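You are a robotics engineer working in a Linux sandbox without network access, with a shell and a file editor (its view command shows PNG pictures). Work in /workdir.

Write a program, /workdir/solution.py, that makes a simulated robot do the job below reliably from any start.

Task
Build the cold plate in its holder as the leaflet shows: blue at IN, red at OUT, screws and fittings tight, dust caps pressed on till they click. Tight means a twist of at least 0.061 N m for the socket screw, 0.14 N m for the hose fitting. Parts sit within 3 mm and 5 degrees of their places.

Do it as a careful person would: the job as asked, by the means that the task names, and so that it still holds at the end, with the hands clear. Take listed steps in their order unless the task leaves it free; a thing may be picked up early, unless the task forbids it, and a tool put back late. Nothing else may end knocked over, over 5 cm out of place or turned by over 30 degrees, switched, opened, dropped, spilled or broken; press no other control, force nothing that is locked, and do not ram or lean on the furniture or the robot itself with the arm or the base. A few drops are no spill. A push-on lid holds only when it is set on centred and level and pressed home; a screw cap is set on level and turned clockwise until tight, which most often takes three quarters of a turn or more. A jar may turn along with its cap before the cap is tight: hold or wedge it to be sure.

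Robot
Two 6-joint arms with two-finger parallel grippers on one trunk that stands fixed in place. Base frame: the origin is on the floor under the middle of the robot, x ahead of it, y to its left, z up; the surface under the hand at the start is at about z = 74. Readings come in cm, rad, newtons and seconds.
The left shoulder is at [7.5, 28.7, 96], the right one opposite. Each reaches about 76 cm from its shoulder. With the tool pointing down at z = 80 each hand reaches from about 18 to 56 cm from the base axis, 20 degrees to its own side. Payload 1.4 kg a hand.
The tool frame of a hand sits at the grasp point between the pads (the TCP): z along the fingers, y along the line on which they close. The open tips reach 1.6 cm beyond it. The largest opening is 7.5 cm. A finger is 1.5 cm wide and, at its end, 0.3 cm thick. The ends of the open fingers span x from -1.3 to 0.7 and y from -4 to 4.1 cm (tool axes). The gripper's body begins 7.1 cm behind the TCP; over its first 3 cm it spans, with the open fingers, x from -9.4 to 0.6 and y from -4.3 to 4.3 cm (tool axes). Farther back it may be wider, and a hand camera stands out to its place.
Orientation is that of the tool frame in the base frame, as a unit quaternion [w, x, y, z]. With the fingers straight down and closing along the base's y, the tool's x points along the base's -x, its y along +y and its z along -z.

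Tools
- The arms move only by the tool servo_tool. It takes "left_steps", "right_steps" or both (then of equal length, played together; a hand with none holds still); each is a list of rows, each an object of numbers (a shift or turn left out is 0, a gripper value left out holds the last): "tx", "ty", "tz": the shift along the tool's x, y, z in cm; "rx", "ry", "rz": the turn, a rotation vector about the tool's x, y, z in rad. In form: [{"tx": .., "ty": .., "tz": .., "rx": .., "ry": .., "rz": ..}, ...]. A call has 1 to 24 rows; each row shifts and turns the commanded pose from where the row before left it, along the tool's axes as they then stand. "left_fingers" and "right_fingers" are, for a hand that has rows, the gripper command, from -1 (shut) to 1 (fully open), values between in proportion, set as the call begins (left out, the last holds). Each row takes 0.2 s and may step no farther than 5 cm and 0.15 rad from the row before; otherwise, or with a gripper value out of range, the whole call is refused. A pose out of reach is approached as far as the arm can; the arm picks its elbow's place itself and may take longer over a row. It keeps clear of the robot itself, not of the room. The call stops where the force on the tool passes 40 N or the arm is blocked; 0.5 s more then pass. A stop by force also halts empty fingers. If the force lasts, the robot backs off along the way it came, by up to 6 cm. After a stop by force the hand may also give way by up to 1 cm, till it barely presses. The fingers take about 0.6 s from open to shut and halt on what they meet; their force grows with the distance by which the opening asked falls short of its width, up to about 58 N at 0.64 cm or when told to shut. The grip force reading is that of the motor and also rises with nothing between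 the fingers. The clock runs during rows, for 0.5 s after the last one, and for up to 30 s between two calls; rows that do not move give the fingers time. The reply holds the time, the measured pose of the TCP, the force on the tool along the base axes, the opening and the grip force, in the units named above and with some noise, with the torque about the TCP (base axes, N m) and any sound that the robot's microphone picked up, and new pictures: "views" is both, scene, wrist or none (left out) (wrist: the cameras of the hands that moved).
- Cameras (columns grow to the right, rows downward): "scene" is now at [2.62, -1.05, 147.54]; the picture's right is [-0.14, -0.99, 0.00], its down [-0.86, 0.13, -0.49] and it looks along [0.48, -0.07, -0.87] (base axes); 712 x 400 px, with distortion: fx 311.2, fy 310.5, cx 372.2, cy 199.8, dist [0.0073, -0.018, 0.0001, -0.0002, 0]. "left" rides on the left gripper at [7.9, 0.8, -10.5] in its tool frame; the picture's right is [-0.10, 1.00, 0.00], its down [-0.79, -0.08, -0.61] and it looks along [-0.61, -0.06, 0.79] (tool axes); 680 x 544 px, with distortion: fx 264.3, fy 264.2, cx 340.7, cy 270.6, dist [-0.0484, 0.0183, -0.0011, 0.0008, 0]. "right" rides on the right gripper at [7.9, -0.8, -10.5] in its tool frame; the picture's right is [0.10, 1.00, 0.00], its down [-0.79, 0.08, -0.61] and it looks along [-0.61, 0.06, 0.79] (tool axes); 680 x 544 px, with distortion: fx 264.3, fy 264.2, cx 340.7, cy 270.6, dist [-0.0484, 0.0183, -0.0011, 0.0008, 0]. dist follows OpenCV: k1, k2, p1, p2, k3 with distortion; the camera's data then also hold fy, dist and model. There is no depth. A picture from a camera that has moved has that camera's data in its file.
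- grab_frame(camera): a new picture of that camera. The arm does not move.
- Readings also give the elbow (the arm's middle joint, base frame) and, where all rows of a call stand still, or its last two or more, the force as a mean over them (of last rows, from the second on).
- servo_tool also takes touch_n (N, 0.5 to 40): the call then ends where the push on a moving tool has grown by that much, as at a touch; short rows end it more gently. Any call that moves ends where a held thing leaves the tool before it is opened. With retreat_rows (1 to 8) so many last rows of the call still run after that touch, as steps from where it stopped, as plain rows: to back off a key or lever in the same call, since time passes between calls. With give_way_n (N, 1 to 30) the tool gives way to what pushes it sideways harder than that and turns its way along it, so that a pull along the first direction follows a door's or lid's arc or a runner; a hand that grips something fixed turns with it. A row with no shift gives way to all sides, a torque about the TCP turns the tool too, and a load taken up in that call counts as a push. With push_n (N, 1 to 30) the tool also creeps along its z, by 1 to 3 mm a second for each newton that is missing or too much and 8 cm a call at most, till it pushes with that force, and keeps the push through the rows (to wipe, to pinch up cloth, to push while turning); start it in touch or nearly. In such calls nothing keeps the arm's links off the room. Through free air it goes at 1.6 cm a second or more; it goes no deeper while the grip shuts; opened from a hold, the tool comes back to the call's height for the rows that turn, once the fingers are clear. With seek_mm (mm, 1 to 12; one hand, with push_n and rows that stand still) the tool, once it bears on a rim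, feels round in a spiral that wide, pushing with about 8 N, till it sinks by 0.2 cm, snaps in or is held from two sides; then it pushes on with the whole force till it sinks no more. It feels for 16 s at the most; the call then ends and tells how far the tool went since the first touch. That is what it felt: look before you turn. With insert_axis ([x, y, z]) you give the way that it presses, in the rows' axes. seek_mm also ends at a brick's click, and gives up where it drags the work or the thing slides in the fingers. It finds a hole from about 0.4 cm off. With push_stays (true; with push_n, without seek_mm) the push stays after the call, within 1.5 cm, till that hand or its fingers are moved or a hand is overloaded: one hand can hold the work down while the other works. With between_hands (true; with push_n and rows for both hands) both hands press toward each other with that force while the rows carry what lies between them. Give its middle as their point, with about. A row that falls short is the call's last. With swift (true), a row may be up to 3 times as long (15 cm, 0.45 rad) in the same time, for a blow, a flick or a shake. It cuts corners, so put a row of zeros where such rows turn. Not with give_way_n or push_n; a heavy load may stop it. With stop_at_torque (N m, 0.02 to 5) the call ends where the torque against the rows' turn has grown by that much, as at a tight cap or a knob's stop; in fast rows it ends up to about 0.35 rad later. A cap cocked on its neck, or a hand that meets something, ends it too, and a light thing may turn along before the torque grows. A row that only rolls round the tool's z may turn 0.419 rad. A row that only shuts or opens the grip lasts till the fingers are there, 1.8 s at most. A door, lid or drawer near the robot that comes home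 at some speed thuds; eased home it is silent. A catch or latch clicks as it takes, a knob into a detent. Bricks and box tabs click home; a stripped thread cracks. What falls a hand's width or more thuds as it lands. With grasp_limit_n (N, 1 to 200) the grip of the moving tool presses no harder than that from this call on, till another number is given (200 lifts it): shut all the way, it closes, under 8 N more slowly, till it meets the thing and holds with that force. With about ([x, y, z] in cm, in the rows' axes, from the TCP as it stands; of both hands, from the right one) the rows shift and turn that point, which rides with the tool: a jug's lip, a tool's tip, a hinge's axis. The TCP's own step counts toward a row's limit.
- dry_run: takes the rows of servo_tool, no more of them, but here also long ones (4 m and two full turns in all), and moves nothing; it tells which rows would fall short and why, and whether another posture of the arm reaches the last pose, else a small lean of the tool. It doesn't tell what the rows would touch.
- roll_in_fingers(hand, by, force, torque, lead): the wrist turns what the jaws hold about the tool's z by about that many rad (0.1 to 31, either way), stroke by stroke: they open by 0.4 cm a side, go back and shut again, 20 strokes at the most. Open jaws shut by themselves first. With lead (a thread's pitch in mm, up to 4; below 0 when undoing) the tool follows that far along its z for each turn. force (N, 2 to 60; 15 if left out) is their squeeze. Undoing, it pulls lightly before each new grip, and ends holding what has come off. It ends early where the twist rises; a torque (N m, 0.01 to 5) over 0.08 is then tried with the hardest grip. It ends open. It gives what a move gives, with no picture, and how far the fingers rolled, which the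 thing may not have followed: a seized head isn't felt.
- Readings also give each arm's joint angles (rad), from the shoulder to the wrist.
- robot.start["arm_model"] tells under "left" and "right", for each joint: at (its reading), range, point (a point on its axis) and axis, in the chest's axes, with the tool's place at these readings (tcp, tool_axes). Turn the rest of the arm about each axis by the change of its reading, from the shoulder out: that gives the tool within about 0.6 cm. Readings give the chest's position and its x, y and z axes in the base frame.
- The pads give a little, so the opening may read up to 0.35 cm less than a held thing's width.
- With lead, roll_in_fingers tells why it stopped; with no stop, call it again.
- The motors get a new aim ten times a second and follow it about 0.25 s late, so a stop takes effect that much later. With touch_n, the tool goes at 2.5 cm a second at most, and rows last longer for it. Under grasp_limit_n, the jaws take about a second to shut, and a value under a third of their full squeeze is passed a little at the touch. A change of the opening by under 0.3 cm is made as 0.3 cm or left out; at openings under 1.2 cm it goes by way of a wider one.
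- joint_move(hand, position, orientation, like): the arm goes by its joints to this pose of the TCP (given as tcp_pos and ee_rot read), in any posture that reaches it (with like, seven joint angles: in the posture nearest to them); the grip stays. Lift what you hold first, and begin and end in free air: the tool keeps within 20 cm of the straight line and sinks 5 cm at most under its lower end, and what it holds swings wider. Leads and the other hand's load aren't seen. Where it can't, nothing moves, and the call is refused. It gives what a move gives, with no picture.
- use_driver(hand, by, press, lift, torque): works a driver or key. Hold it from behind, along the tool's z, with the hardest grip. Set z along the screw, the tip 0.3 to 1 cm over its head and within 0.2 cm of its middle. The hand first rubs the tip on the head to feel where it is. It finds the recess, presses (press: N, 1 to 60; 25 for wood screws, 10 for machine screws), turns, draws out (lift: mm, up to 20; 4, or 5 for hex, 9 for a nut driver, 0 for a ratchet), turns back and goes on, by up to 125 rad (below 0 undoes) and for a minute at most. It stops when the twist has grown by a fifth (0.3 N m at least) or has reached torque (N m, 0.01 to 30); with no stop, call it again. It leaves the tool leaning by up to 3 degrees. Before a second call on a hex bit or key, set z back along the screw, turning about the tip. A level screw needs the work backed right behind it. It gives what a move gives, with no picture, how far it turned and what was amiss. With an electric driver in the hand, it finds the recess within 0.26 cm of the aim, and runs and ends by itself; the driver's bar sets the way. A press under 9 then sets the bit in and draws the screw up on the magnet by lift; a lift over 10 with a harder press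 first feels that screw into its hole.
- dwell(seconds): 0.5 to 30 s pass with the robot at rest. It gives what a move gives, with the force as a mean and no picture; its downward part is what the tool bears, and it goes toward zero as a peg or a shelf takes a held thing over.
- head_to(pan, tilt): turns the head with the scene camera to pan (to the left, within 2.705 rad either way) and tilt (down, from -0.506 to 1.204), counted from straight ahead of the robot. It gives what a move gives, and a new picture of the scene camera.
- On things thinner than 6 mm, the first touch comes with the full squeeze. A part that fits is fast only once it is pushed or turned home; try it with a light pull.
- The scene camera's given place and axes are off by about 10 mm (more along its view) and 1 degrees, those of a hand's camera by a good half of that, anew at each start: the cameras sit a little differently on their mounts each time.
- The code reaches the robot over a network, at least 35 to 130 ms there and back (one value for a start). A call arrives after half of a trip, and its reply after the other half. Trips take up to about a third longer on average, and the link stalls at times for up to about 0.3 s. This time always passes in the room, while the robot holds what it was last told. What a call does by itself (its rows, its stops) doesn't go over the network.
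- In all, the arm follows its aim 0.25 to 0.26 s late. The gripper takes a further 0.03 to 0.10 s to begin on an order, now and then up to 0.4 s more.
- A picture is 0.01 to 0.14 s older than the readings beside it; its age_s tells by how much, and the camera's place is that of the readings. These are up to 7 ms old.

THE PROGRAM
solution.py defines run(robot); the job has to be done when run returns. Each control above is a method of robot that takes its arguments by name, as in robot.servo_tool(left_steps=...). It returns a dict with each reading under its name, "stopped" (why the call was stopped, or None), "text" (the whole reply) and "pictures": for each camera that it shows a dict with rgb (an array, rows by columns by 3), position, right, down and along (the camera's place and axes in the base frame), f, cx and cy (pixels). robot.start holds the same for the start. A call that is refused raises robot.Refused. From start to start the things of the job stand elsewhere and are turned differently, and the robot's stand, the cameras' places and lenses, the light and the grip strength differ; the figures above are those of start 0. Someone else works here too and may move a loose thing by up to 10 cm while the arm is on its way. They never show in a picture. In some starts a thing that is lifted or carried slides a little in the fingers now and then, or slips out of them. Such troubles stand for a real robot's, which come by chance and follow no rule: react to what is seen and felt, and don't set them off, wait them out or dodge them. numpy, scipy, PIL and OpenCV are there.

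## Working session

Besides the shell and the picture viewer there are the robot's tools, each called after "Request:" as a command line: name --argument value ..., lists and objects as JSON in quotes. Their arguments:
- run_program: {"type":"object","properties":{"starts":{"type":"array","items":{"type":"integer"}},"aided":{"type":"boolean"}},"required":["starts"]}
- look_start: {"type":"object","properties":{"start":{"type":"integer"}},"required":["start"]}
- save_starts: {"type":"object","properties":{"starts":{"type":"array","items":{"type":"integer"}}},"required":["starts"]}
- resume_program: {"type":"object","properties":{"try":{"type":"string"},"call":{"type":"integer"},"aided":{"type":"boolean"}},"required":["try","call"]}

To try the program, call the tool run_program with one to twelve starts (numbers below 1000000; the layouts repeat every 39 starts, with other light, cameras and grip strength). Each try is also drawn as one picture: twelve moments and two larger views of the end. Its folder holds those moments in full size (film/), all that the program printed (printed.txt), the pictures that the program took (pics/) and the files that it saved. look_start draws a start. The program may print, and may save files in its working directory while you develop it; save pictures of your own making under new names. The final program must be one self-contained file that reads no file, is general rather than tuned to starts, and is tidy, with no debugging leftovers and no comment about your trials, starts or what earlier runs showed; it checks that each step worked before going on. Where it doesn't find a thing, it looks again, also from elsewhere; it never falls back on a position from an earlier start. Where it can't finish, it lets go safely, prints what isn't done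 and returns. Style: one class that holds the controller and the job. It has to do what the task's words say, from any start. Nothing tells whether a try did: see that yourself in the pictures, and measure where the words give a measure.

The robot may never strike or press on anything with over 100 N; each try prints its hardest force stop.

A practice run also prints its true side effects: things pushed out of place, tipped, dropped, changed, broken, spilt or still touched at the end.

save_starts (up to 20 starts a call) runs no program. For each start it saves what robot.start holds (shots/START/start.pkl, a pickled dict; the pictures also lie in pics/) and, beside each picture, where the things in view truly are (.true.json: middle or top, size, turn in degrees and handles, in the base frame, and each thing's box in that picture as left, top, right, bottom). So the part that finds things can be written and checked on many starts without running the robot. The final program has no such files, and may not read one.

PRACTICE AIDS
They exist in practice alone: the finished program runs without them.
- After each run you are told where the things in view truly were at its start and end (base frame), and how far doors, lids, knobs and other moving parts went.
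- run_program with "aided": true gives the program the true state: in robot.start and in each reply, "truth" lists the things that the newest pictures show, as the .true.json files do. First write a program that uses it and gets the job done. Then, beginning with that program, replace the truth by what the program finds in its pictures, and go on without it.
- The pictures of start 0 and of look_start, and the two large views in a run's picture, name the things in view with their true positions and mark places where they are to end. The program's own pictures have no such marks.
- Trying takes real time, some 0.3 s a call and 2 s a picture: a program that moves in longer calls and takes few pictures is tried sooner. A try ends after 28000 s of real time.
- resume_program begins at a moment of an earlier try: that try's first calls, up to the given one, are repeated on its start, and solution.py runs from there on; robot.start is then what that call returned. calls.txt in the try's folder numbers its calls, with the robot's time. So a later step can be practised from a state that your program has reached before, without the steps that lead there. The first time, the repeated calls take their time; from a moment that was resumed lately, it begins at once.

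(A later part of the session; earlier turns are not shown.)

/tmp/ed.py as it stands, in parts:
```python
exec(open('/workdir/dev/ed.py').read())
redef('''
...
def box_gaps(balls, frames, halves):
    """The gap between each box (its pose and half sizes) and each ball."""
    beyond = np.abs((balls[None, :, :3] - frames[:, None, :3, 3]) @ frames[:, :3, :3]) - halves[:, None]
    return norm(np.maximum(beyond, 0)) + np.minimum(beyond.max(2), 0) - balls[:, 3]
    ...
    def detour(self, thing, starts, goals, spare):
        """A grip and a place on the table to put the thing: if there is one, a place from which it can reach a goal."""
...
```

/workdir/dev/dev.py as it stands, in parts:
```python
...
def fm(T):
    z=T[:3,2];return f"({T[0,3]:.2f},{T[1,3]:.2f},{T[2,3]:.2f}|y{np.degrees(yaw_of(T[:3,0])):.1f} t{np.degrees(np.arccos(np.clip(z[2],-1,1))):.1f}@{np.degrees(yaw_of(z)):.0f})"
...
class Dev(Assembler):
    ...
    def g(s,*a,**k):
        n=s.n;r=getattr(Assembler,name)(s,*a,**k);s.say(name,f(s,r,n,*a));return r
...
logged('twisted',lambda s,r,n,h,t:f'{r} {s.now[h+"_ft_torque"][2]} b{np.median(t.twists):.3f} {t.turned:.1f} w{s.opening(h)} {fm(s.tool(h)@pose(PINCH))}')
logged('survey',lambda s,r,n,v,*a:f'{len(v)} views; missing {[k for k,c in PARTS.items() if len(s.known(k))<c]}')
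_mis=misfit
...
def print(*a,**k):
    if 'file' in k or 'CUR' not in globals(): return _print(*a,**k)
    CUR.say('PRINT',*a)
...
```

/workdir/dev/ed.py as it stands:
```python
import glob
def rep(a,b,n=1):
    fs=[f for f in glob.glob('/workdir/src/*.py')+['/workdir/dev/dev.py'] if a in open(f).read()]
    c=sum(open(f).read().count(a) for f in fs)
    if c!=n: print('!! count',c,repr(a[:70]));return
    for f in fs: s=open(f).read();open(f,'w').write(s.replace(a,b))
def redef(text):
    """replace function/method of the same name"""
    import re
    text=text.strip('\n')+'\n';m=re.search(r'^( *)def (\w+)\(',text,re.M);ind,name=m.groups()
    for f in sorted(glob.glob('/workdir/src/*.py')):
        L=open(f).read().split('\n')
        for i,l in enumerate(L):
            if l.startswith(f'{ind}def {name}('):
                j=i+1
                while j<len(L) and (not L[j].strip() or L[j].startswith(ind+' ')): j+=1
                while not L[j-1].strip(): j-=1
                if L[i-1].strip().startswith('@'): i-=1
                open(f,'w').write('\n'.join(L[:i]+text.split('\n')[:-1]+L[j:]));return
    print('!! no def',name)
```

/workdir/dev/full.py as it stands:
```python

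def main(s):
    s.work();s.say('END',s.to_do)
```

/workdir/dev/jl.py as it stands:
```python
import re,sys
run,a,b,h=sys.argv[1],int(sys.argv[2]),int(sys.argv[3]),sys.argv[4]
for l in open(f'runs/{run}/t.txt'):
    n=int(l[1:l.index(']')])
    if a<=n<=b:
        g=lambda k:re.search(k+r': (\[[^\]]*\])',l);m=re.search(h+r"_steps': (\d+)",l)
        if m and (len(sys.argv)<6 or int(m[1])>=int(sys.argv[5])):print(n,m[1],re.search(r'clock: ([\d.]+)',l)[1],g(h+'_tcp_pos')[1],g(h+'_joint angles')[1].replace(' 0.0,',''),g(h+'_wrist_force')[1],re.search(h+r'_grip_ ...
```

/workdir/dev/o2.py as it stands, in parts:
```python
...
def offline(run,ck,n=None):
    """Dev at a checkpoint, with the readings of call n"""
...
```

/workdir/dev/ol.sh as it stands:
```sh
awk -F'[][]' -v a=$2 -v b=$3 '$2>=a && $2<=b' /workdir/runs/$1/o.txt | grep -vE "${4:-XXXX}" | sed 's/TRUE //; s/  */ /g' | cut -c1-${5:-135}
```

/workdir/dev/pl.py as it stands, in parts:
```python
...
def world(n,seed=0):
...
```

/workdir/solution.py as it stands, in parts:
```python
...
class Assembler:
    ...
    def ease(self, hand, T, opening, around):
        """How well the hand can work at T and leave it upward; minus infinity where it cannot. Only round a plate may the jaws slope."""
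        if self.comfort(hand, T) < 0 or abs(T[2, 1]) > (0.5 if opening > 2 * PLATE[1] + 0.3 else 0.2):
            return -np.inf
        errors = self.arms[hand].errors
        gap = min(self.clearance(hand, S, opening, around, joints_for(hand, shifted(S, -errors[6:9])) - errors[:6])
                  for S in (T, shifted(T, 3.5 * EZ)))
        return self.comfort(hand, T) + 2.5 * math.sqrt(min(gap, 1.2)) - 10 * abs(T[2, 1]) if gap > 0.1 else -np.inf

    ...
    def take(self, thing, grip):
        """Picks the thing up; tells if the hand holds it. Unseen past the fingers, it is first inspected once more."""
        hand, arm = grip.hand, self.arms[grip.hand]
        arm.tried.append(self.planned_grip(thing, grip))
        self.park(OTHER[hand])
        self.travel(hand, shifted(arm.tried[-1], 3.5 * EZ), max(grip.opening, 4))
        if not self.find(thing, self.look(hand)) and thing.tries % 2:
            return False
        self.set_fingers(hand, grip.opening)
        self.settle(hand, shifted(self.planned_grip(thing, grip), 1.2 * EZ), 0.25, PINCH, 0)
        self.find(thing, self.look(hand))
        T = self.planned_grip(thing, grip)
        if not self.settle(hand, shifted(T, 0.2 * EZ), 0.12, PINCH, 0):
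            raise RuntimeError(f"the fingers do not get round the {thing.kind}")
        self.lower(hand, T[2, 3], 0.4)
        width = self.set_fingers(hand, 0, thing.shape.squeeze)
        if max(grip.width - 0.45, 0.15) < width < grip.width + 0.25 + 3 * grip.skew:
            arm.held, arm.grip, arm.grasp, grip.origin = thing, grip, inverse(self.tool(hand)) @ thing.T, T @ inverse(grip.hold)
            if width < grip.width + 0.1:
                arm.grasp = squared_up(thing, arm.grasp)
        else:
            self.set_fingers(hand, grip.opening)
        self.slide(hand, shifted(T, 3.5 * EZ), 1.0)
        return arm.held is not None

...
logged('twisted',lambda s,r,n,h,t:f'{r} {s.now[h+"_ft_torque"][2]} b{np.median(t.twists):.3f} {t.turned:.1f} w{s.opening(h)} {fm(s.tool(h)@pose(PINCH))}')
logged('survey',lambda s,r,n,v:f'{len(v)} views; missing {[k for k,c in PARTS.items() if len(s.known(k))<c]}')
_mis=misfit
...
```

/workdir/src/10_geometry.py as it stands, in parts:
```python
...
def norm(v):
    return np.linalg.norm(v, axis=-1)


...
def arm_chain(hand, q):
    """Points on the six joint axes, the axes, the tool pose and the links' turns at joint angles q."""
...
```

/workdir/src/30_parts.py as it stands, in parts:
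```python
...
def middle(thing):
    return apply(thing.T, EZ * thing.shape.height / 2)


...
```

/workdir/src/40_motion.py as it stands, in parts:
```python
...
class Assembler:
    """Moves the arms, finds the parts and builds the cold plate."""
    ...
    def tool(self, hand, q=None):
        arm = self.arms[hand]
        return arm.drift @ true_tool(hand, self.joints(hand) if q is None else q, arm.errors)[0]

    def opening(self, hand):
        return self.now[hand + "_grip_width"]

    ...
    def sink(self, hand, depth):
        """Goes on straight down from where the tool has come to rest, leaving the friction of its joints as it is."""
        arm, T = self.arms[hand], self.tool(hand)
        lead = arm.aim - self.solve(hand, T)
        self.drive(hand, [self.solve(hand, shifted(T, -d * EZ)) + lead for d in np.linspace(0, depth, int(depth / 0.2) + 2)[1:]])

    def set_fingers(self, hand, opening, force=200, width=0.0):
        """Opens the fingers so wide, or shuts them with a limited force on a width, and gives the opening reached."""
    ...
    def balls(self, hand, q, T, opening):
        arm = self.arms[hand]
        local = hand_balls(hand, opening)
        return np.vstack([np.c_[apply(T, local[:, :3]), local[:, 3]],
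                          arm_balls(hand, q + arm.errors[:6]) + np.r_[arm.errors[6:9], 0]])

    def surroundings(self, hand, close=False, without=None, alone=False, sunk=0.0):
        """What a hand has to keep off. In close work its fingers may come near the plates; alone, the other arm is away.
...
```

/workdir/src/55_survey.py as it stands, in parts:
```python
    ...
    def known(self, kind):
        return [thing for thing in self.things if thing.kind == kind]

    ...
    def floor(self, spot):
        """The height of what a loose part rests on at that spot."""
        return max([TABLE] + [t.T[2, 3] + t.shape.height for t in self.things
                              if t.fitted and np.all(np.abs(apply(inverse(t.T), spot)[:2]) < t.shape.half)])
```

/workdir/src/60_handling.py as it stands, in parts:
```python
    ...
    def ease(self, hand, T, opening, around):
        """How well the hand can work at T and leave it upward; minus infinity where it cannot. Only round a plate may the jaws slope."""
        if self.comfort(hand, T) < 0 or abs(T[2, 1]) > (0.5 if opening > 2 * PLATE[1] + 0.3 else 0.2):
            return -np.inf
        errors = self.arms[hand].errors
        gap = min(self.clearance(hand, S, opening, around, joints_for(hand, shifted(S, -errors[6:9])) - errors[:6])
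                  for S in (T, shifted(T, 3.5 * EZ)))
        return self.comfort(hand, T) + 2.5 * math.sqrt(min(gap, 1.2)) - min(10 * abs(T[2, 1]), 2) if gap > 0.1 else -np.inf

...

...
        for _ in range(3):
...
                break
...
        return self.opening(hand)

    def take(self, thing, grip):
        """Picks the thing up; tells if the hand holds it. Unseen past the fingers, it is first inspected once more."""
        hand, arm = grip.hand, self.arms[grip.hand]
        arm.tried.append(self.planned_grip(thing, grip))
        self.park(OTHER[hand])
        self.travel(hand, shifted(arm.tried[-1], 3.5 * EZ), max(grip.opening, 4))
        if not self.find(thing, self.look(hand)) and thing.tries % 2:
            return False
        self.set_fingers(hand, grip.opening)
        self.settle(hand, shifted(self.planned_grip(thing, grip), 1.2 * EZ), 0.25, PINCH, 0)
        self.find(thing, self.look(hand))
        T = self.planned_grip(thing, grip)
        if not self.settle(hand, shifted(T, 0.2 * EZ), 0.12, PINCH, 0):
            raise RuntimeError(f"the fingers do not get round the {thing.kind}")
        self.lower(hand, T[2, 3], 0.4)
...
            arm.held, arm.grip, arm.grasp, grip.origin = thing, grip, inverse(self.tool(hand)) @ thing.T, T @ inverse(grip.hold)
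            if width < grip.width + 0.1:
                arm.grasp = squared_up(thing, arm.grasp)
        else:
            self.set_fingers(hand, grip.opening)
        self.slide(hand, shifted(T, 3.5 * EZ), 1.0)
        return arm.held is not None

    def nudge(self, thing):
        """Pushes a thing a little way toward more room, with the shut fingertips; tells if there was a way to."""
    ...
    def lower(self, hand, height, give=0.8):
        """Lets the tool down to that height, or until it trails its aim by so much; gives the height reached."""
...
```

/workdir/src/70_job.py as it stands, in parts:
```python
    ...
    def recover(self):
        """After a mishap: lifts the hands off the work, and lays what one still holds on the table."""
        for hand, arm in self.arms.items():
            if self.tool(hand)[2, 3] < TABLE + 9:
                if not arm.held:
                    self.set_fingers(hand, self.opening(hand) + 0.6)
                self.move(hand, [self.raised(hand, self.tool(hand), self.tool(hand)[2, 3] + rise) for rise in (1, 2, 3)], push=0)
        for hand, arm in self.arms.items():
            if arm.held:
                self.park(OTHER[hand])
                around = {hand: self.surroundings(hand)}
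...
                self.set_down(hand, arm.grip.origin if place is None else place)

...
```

```bash
cd /workdir && R=$(ls runs | tail -1) && echo $R && bash dev/ol.sh $R 0 2000 'settle|lower|grasp|witness|RESET|find' 160; tail -12 runs/$R/o.txt | grep -v '^\[' ; cat /tmp/pl_a.txt
```

```text
050_start104
[446] inspect gasket True 0.91 s0.0 (39.94,1.89,75.97|y89.1 t24.7@-1) d[-0.05 0.51 0.35] y-90.0 t25 z[74.8, 77.3]
[446] plan gasket (39.94,1.89,75.97|y89.1 t24.7@-1) NONE
[446] plan blue cap (40.90,-10.95,74.96|y106.8 t89.2@104) right way0 lean5 m7.32 f0.0 VIA (23.38,4.96,74.70|y90.1 t90.0@90)
[456] take True w1.37
[470] inspect gasket True 0.91 s0.0 (39.98,1.91,75.94|y89.2 t24.4@-1) d[-0.46 0.31 0.66] y-90.0 t25 z[74.8, 77.3]
[474] inspect blue cap True 0.90 s0.5 (23.25,5.22,74.71|y-52.0 t90.5@90) d[ 0.8 0.07 -0.03] y-179.0 t90 z[73.8, 75.6]
[474] plan gasket (39.98,1.91,75.94|y89.2 t24.4@-1) NONE
[474] nudge False gasket (39.98,1.91,75.94|y89.2 t24.4@-1)
[474] PRINT Mishap: the gasket is not to be reached
[480] inspect gasket True 0.92 s0.0 (39.98,1.90,75.94|y89.2 t24.4@-1) d[-0.48 0.41 0.73] y-90.0 t25 z[74.8, 77.3]
[480] plan gasket (39.98,1.90,75.94|y89.2 t24.4@-1) NONE
[480] nudge False gasket (39.98,1.90,75.94|y89.2 t24.4@-1)
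[480] PRINT Mishap: the gasket is not to be reached
[484] inspect gasket True 0.92 s0.0 (39.98,1.91,75.94|y89.2 t24.3@-0) d[-0.5 0.26 0.7 ] y-90.0 t25 z[74.8, 77.3]
[484] nudge False gasket (39.98,1.91,75.94|y89.2 t24.3@-0)
[484] plan gasket (39.98,1.91,75.94|y89.2 t24.3@-0) NONE
[484] nudge False gasket (39.98,1.91,75.94|y89.2 t24.3@-0)
[484] PRINT Mishap: the gasket is not to be reached
[488] inspect gasket True 0.89 s0.0 (39.98,1.90,75.92|y89.2 t24.6@-1) d[-0.47 0.34 0.91] y-90.0 t25 z[74.8, 77.3]
[488] plan gasket (39.98,1.90,75.92|y89.2 t24.6@-1) NONE
[488] nudge False gasket (39.98,1.90,75.92|y89.2 t24.6@-1)
[488] PRINT Mishap: the gasket is not to be reached
[492] inspect gasket True 0.91 s0.0 (39.98,1.90,75.93|y89.1 t24.4@-1) d[-0.49 0.41 0.81] y-90.0 t25 z[74.8, 77.3]
[492] plan gasket (39.98,1.90,75.93|y89.1 t24.4@-1) NONE
[492] nudge False gasket (39.98,1.90,75.93|y89.1 t24.4@-1)
[492] PRINT Mishap: the gasket is not to be reached
[496] inspect gasket True 0.92 s0.0 (39.98,1.91,75.93|y89.2 t24.5@-1) d[-0.46 0.32 0.77] y-90.0 t25 z[74.8, 77.3]
[496] plan gasket (39.98,1.91,75.93|y89.2 t24.5@-1) NONE
[496] nudge False gasket (39.98,1.91,75.93|y89.2 t24.5@-1)
[496] PRINT Mishap: the gasket is not to be reached
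[500] inspect gasket True 0.92 s0.0 (39.98,1.91,75.92|y89.1 t24.1@-0) d[-0.45 0.3 0.91] y-90.0 t25 z[74.8, 77.3]
[500] nudge False gasket (39.98,1.91,75.92|y89.1 t24.1@-0)
[500] plan gasket (39.98,1.91,75.92|y89.1 t24.1@-0) left way6 lean48 m0.19 f0.0 
[510] take True w4.52
[511] PRINT Mishap: the gasket has slipped out of the fingers
[517] inspect gasket True 0.93 s0.0 (40.34,1.87,75.98|y92.0 t24.2@2) d[-0.11 0.62 0.32] y-87.0 t25 z[74.8, 77.3]
[517] plan gasket (40.34,1.87,75.98|y92.0 t24.2@2) right way2 lean48 m1.01 f0.0 
[520] STOPPED stopped in row 19 (right hand): the arm was blocked (forearm on something outside); the commanded pose is now the measured one
[520] TEXT ['the right forearm leant on something, up to 13 N'] ['the right forearm leant on something, up to 13 N', 'stops so far']
[520] PRINT Mishap: the right arm has no free way to [40.7 1.2 80.6]
[526] misfit 2.96 1.54 24.5 -0.6 3.8 -0.2 24.4 2.5 d[-0.14 0.5 0.83] y-87.0 t25 z[74.8, 77.3]
[526] SEATED gasket False [0.16, 0.15, 0.15, 0.81] d[-0.14 0.5 0.83] y-87.0 t25 z[74.8, 77.3]
[530] inspect gasket True 0.90 s0.0 (40.38,1.87,75.93|y92.1 t24.3@2) d[-0.49 0.62 0.79] y-87.0 t25 z[74.8, 77.3]
[530] plan gasket (40.38,1.87,75.93|y92.1 t24.3@2) left way5 lean30 m0.80 f0.0 
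[540] take True w5.55
[554] circle 0.1 1 z76.71 [4.0, -0.7, 1.7]
[555] circle 0.2 2 z76.69 [3.1, -0.4, 1.6]
[566] circle 0.1 1 z76.48 [2.7, 0.7, 0.4]
[567] circle 0.2 2 z76.48 [4.3, -0.8, 1.3]
[586] circle 0.1 1 z76.58 [3.7, -1.0, -0.7]
[587] circle 0.2 2 z76.42 [1.0, 0.9, 0.2]
[599] circle 0.1 1 z76.67 [4.0, -1.3, 0.5]
[600] circle 0.2 2 z76.40 [1.6, -1.1, 1.7]
[601] PRINT Mishap: the gasket does not go into its seat
[614] inspect gasket False 0.38 s0.0 (40.76,1.90,76.83|y91.9 t20.3@2) d[ 25.85 0.3 -20.24] y-90.0 t17 z[74.0, 75.8]
[622] inspect gasket True 0.91 s0.0 (43.38,1.90,74.74|y89.4 t15.8@-0) d[-0.28 0.04 0.63] y-90.0 t17 z[74.0, 75.8]
[622] survey 2 views; missing []
[622] plan gasket (43.38,1.90,74.74|y89.4 t15.8@-0) left way5 lean33 m3.29 f0.0 
[636] take False w7.18
[640] inspect gasket True 0.85 s0.0 (43.42,1.83,74.74|y89.3 t14.8@-0) d[-0.7 -0.28 -0.32] y-90.0 t15 z[74.0, 75.7]
[640] plan gasket (43.42,1.83,74.74|y89.3 t14.8@-0) right way2 lean45 m1.98 f0.0 
[658] take False w7.49
[664] inspect gasket True 0.85 s0.0 (43.09,2.07,74.80|y89.4 t16.9@-0) d[-0.43 0.3 -0. ] y-90.0 t18 z[74.0, 75.9]
[664] plan gasket (43.09,2.07,74.80|y89.4 t16.9@-0) left way5 lean39 m1.09 f0.0 
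[677] take False w2.28
[681] inspect gasket False 0.08 s0.0 (43.06,2.15,74.94|y89.3 t17.1@-1) d[-99.12 -24.51 62.6 ] y-87.0 t42 z[77.4, 85.2]
[685] survey 2 views; missing ['gasket']
[689] CRASH olution.py", line 1912, in advance
 self.survey(views, apply(T, list(itertools.product(np.arange(-5, 6, 2), np.arange(-8, 9, 2), [0]))) if views else ())
    ~~~~~~~~~^^
  File "solution.py", line 2084, in g
    n=s.n;r=getattr(Assembler,name)(s,*a,**k);s.say(name,f(s,r,n,*a));return r
            ~~~~~~~~~~~~~~~~~~~~~~~^^^^^^^^^^
  File "solution.py", line 1398, in comb
    self.survey(views, apply(T, list(itertools.product(np.arange(-5, 6, 2), np.arange(-8, 9, 2), [0]))) if views else ())
    ~~~~~~~~~~~^^^^^^^^^^^^^^^^^^^^^^^^^^^^^^^^^^^^^^^^^^^^^^^^^^^^^^^^^^^^^^^^^^^^^^^^^^^^^^^^^^^^^^^^^^^^^^^^^^^^^^^^^^
  File "solution.py", line 2084, in g
    n=s.n;r=getattr(Assembler,name)(s,*a,**k);s.say(name,f(s,r,n,*a));return r
                                                         ~^^^^^^^^^^
TypeError: <lambda>() takes 4 positional arguments but 5 were given

6 [38. -7.] Bff>GM>S>S>S>S>FF>C>C 79s
5 [58.  3.] BffGMSSS>S>FFC>C> 21s
15 [48. -2.] BffGMSSS>S>FFC>C> 36s
28 [54.  3.] BffGMSS>S>S>F>F>CC 28s
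36 [58. 13.] BffGMSSSS>FF>CC> 17s
4 [54.  8.] BffGM>SS>S>S>F>F>C>C> 39s
10 [54.  3.] BffGMSS>S>S>F!!(1,2)F>C>C 39s
17 [48. 13.] BffGMSSSS>FF>C>C 39s
0 [48. -2.] BffGM>S>SS>SFF>C>C 35s
1 [48.  3.] BffGMS>SSSFFCC> 29s
3 [38. -2.] BffGMS>S>S>S!!(-12,-25)F>F>CC 84s
7 [44.  3.] BffGM>SSSSFFC>C 34s
8 [54.  8.] BffGMSSSSF>FC>C 24s
```

```bash
cd /workdir && bash dev/ol.sh 050_start104 536 602 'settle|RESET|find|circle' 170 | head -16; python dev/jl.py 050_start104 $((630-440+440)) 637 left;  python dev/jl.py 050_start104 519 520 right; python - <<'E'
exec(open('/workdir/dev/ed.py').read())
rep("- 10 * abs(T[2, 1]) if gap","- min(10 * abs(T[2, 1]), 2) if gap")
rep("lambda s,r,n,v:f'{len(v)} views","lambda s,r,n,v,*a:f'{len(v)} views")
rep('''                around = {hand: self.surroundings(hand)}
                place = self.detour(arm.held, [arm.grip], [], around, around)[1] if arm.held.shape.profile else None
''','''                around = {hand: self.surroundings(hand)}
                elsewhere = arm.held.shape.profile or norm(arm.grip.origin[:3, 3] - middle(self.holder)) < 11
                place = self.detour(arm.held, [arm.grip], [], around, around)[1] if elsewhere else None
''')
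rep('''        width = self.set_fingers(hand, 0, thing.shape.squeeze)
        if max(grip.width - 0.45, 0.15) < width < grip.width + 0.25 + 3 * grip.skew:
''','''        widest = grip.width + 0.25 + 3 * grip.skew
        width = self.close_fingers(hand, thing.shape.squeeze, widest)
        if max(grip.width - 0.45, 0.15) < width < widest:
''')
rep('''    def take(self, thing, grip):''','''    def close_fingers(self, hand, force, widest):
        """Shuts the fingers and gives their opening; if they stick while still too wide, it eases their tips off the floor."""
        for _ in range(3):
            if self.set_fingers(hand, 0, force) < widest:
                break
            self.sink(hand, -0.19)
        return self.opening(hand)

    def take(self, thing, grip):''')
E
cat > /tmp/a.py <<'E'
__name__='x';exec(open('/workdir/dev/pl.py').read())
s=world(3,0);t=min(s.known('screw'),key=lambda t:norm(middle(t)[:2]-s.holder.T[:2,3]-(-12,-25)));print(fm(t.T))
def tr(h,T,o): print(h,fm(T));raise RuntimeError
s.park=lambda h:None;s.travel=tr;t0=time.time()
try: print(Assembler.nudge(s,t))
except RuntimeError: print('ok',time.time()-t0)
E
python /tmp/a.py
```

```text
[537] lower -0.06 1 calls
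[540] take True w5.55
[543] witness True (31.19,-14.51,90.58|y-169.0 t150.0@12)
[545] grasp 0.78 2 -1.5 0.3 -1.5 -2.6 0.6 1.8 (37.69,2.01,77.91|y89.1 t2.8@-168) d[-0.13 0.51 -0.05] y-90.0 t4 z[77.7, 78.4]
[551] grasp 0.8 2 0.0 -0.2 -0.0 -0.7 0.0 0.4 (37.91,2.01,76.69|y89.5 t0.6@-174) d[-0.36 0.49 0.07] y-90.0 t1 z[76.7, 77.0]
[553] lower 0.53 2 calls
[558] grasp 0.77 2 0.0 0.1 0.1 -0.0 -0.0 0.2 (37.62,1.90,77.15|y89.3 t0.4@8) d[ 0.57 -0.32 0.55] y-90.0 t0 z[77.1, 77.4]
[562] grasp 0.79 2 0.1 -0.0 -0.1 -0.1 0.0 -0.0 (37.91,1.99,76.79|y89.4 t0.2@-92) d[-0.36 -0.26 0.13] y-90.0 t0 z[76.8, 77.1]
[565] lower 0.52 3 calls
[570] grasp 0.8 2 -0.1 0.0 0.0 0.1 -0.7 0.1 (37.85,1.96,77.13|y89.5 t0.6@76) d[ 0.22 -0. 0.66] y-90.0 t0 z[77.1, 77.4]
[577] grasp 0.83 2 0.1 -0.0 -0.1 -0.1 0.0 -0.1 (37.87,1.86,76.67|y89.4 t0.1@75) d[ 0.09 -0. 0.31] y-90.0 t0 z[76.7, 76.9]
[583] grasp 0.81 2 -0.0 -0.0 0.1 -0.0 0.0 0.0 (37.90,1.92,76.60|y89.3 t0.2@152) d[-0.24 0.39 0.04] y-90.0 t0 z[76.6, 76.9]
[585] lower 0.52 2 calls
[590] grasp 0.79 2 -0.1 0.0 -0.0 0.2 0.1 0.0 (37.92,2.06,77.18|y89.3 t0.2@-27) d[-0.42 0.01 0.19] y-90.0 t0 z[77.2, 77.4]
[595] grasp 0.83 2 0.3 0.0 -0.5 -0.1 0.1 -0.1 (37.95,1.96,76.85|y89.6 t0.2@-103) d[-0.75 -0.03 -0.49] y-90.0 t0 z[76.8, 77.1]
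[598] lower 0.50 3 calls
630 4 1332.5 [44.08, 2.85, 76.96] [0.463, 0.995, 1.248, 0.838, 0.902, -1.037] [-0.9, 1.7, 4.7] 7.18
631 4 1333.8 [44.11, 2.83, 76.94] [0.461, 0.995, 1.248, 0.836, 0.901, -1.038] [-0.3, 1.9, 7.0] 7.18
632 4 1335.2 [44.17, 2.82, 76.93] [0.461, 0.995, 1.25, 0.833, 0.901, -1.035] [-0.8, 2.0, 5.4] 7.18
633 3 1336.4 [44.17, 2.8, 76.9] [0.461, 0.995, 1.25, 0.831, 0.901, -1.033] [0.0, 2.1, 9.0] 7.14
634 2 1341.7 [45.78, 2.38, 76.39] [0.459, 1.004, 1.25, 0.754, 0.911, -1.04] [0.2, 0.4, 2.4] 0.0
635 2 1343.1 [44.2, 2.45, 76.92] [0.461, 0.997, 1.251, 0.817, 0.88, -1.025] [0.2, 2.3, 8.0] 7.14
636 5 1344.7 [44.4, 2.72, 79.07] [0.464, 0.955, 1.23, 0.88, 0.911, -1.04] [3.0, -0.9, -2.3] 7.18
637 19 1351.3 [43.08, -1.06, 83.12] [0.738, 0.949, 1.012, 1.105, 1.456, -1.127] [-2.5, 2.3, 0.2] 7.49
519 24 1134.2 [44.86, -17.24, 97.37] [0.148, 0.375, 1.454, 0.99, 1.037, -0.436] [-3.6, 0.4, -1.4] 7.49
520 19 1139.0 [44.54, 5.08, 85.24] [0.545, 0.78, 1.421, 0.421, 0.778, -0.614] [1.0, -0.7, 0.0] 7.49
(24.93,-27.76,74.76|y-150.4 t97.0@30)
False
```

```bash
cd /workdir && python - <<'E'
exec(open('/workdir/dev/ed.py').read())
s=open('src/60_handling.py').read();a=s.index('    def close_fingers');b=s.index('    def take(');open('src/60_handling.py','w').write(s[:a]+s[b:])
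rep('''        self.lower(hand, T[2, 3], 0.4)
        widest = grip.width + 0.25 + 3 * grip.skew
        width = self.close_fingers(hand, thing.shape.squeeze, widest)
        if max(grip.width - 0.45, 0.15) < width < widest:
''','''        self.lower(hand, T[2, 3], 0.4 + 2 * abs(T[2, 1]))
        width = self.set_fingers(hand, 0, thing.shape.squeeze)
        if max(grip.width - 0.45, 0.15) < width < grip.width + 0.25 + 3 * grip.skew:
''')
E
cat > /tmp/a.py <<'E'
exec(open('/workdir/dev/o2.py').read())
s=offline('048_start104',440);q=np.array([0.545,0.78,1.421,0.421,0.778,-0.614]);h='right'
ar=s.surroundings(h,alone=True);names=[f'{x.kind}{i}' for x in s.things for i,_ in enumerate(x.boxes)]+[f'robot{i}' for i in range(9)]
b=s.balls(h,q,s.tool(h,q),7.5);g=box_gaps(b,ar.frames,ar.halves)
for j in np.argsort(g.min(0))[:5]: print(j-len(b),b[j],names[g[:,j].argmin()],g[:,j].min())
print([fm(t.T) for t in s.known('leaflet')],fm(s.holder.T),s.arms[h].errors[:12]);print(arm_chain(h,q)[0],b[-9:])
E
python /tmp/a.py; grep -h "leant\|blocked" runs/04[3-8]*/o.txt | cut -c1-110 | sort | uniq | head; python dev/build.py dev/dev.py dev/full.py
```

```text
-8 [ 51.58  -2.9  101.85   4.  ] leaflet1 -0.447583973832796
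-9 [48.56 -4.72 99.95  4.  ] leaflet1 2.2934120855335367
-1 [ 22.98 -20.15 114.5    5.5 ] robot3 4.288349399978701
-22 [46.19 -6.86 98.53  3.6 ] leaflet1 5.236715172094918
-33 [51.05  2.76 93.95  1.7 ] leaflet1 5.300634592529223
['(61.99,30.28,74.00|y-5.5 t0.0@0)', '(59.99,-21.43,74.00|y179.1 t0.0@0)'] (37.88,1.96,74.00|y-0.6 t0.0@0) [-0.    0.    0.    0.02 -0.02  0.03 -0.68 -0.81 -0.21 -0.01 -0.01 -0.01]
[[  6.   -30.    96.  ]
 [  7.71 -28.96  96.  ]
 [ 23.59 -19.34 114.77]
 [ 43.54  -7.24 105.18]
 [ 46.68  -5.34  98.75]
 [ 46.68  -5.34  98.75]] [[ 48.56  -4.72  99.95   4.  ]
 [ 51.58  -2.9  101.85   4.  ]
 [ 45.92  -6.31 106.69   4.  ]
 [ 42.91  -8.13 104.79   4.  ]
 [ 39.81 -10.   107.46   4.  ]
 [ 36.71 -11.87 110.13   4.  ]
 [ 33.61 -13.74 112.8    4.  ]
 [ 30.16 -15.82 115.77   5.5 ]
 [ 22.98 -20.15 114.5    5.5 ]]
[1365] STOPPED stopped in row 5 (right hand): the arm was blocked (hand on something outside); the commanded p
[1406] STOPPED stopped in row 4 (right hand): the arm was blocked (hand on something outside); the commanded p
UNDEFINED CUR in misfit
UNDEFINED CUR in print
built 2167 lines
```

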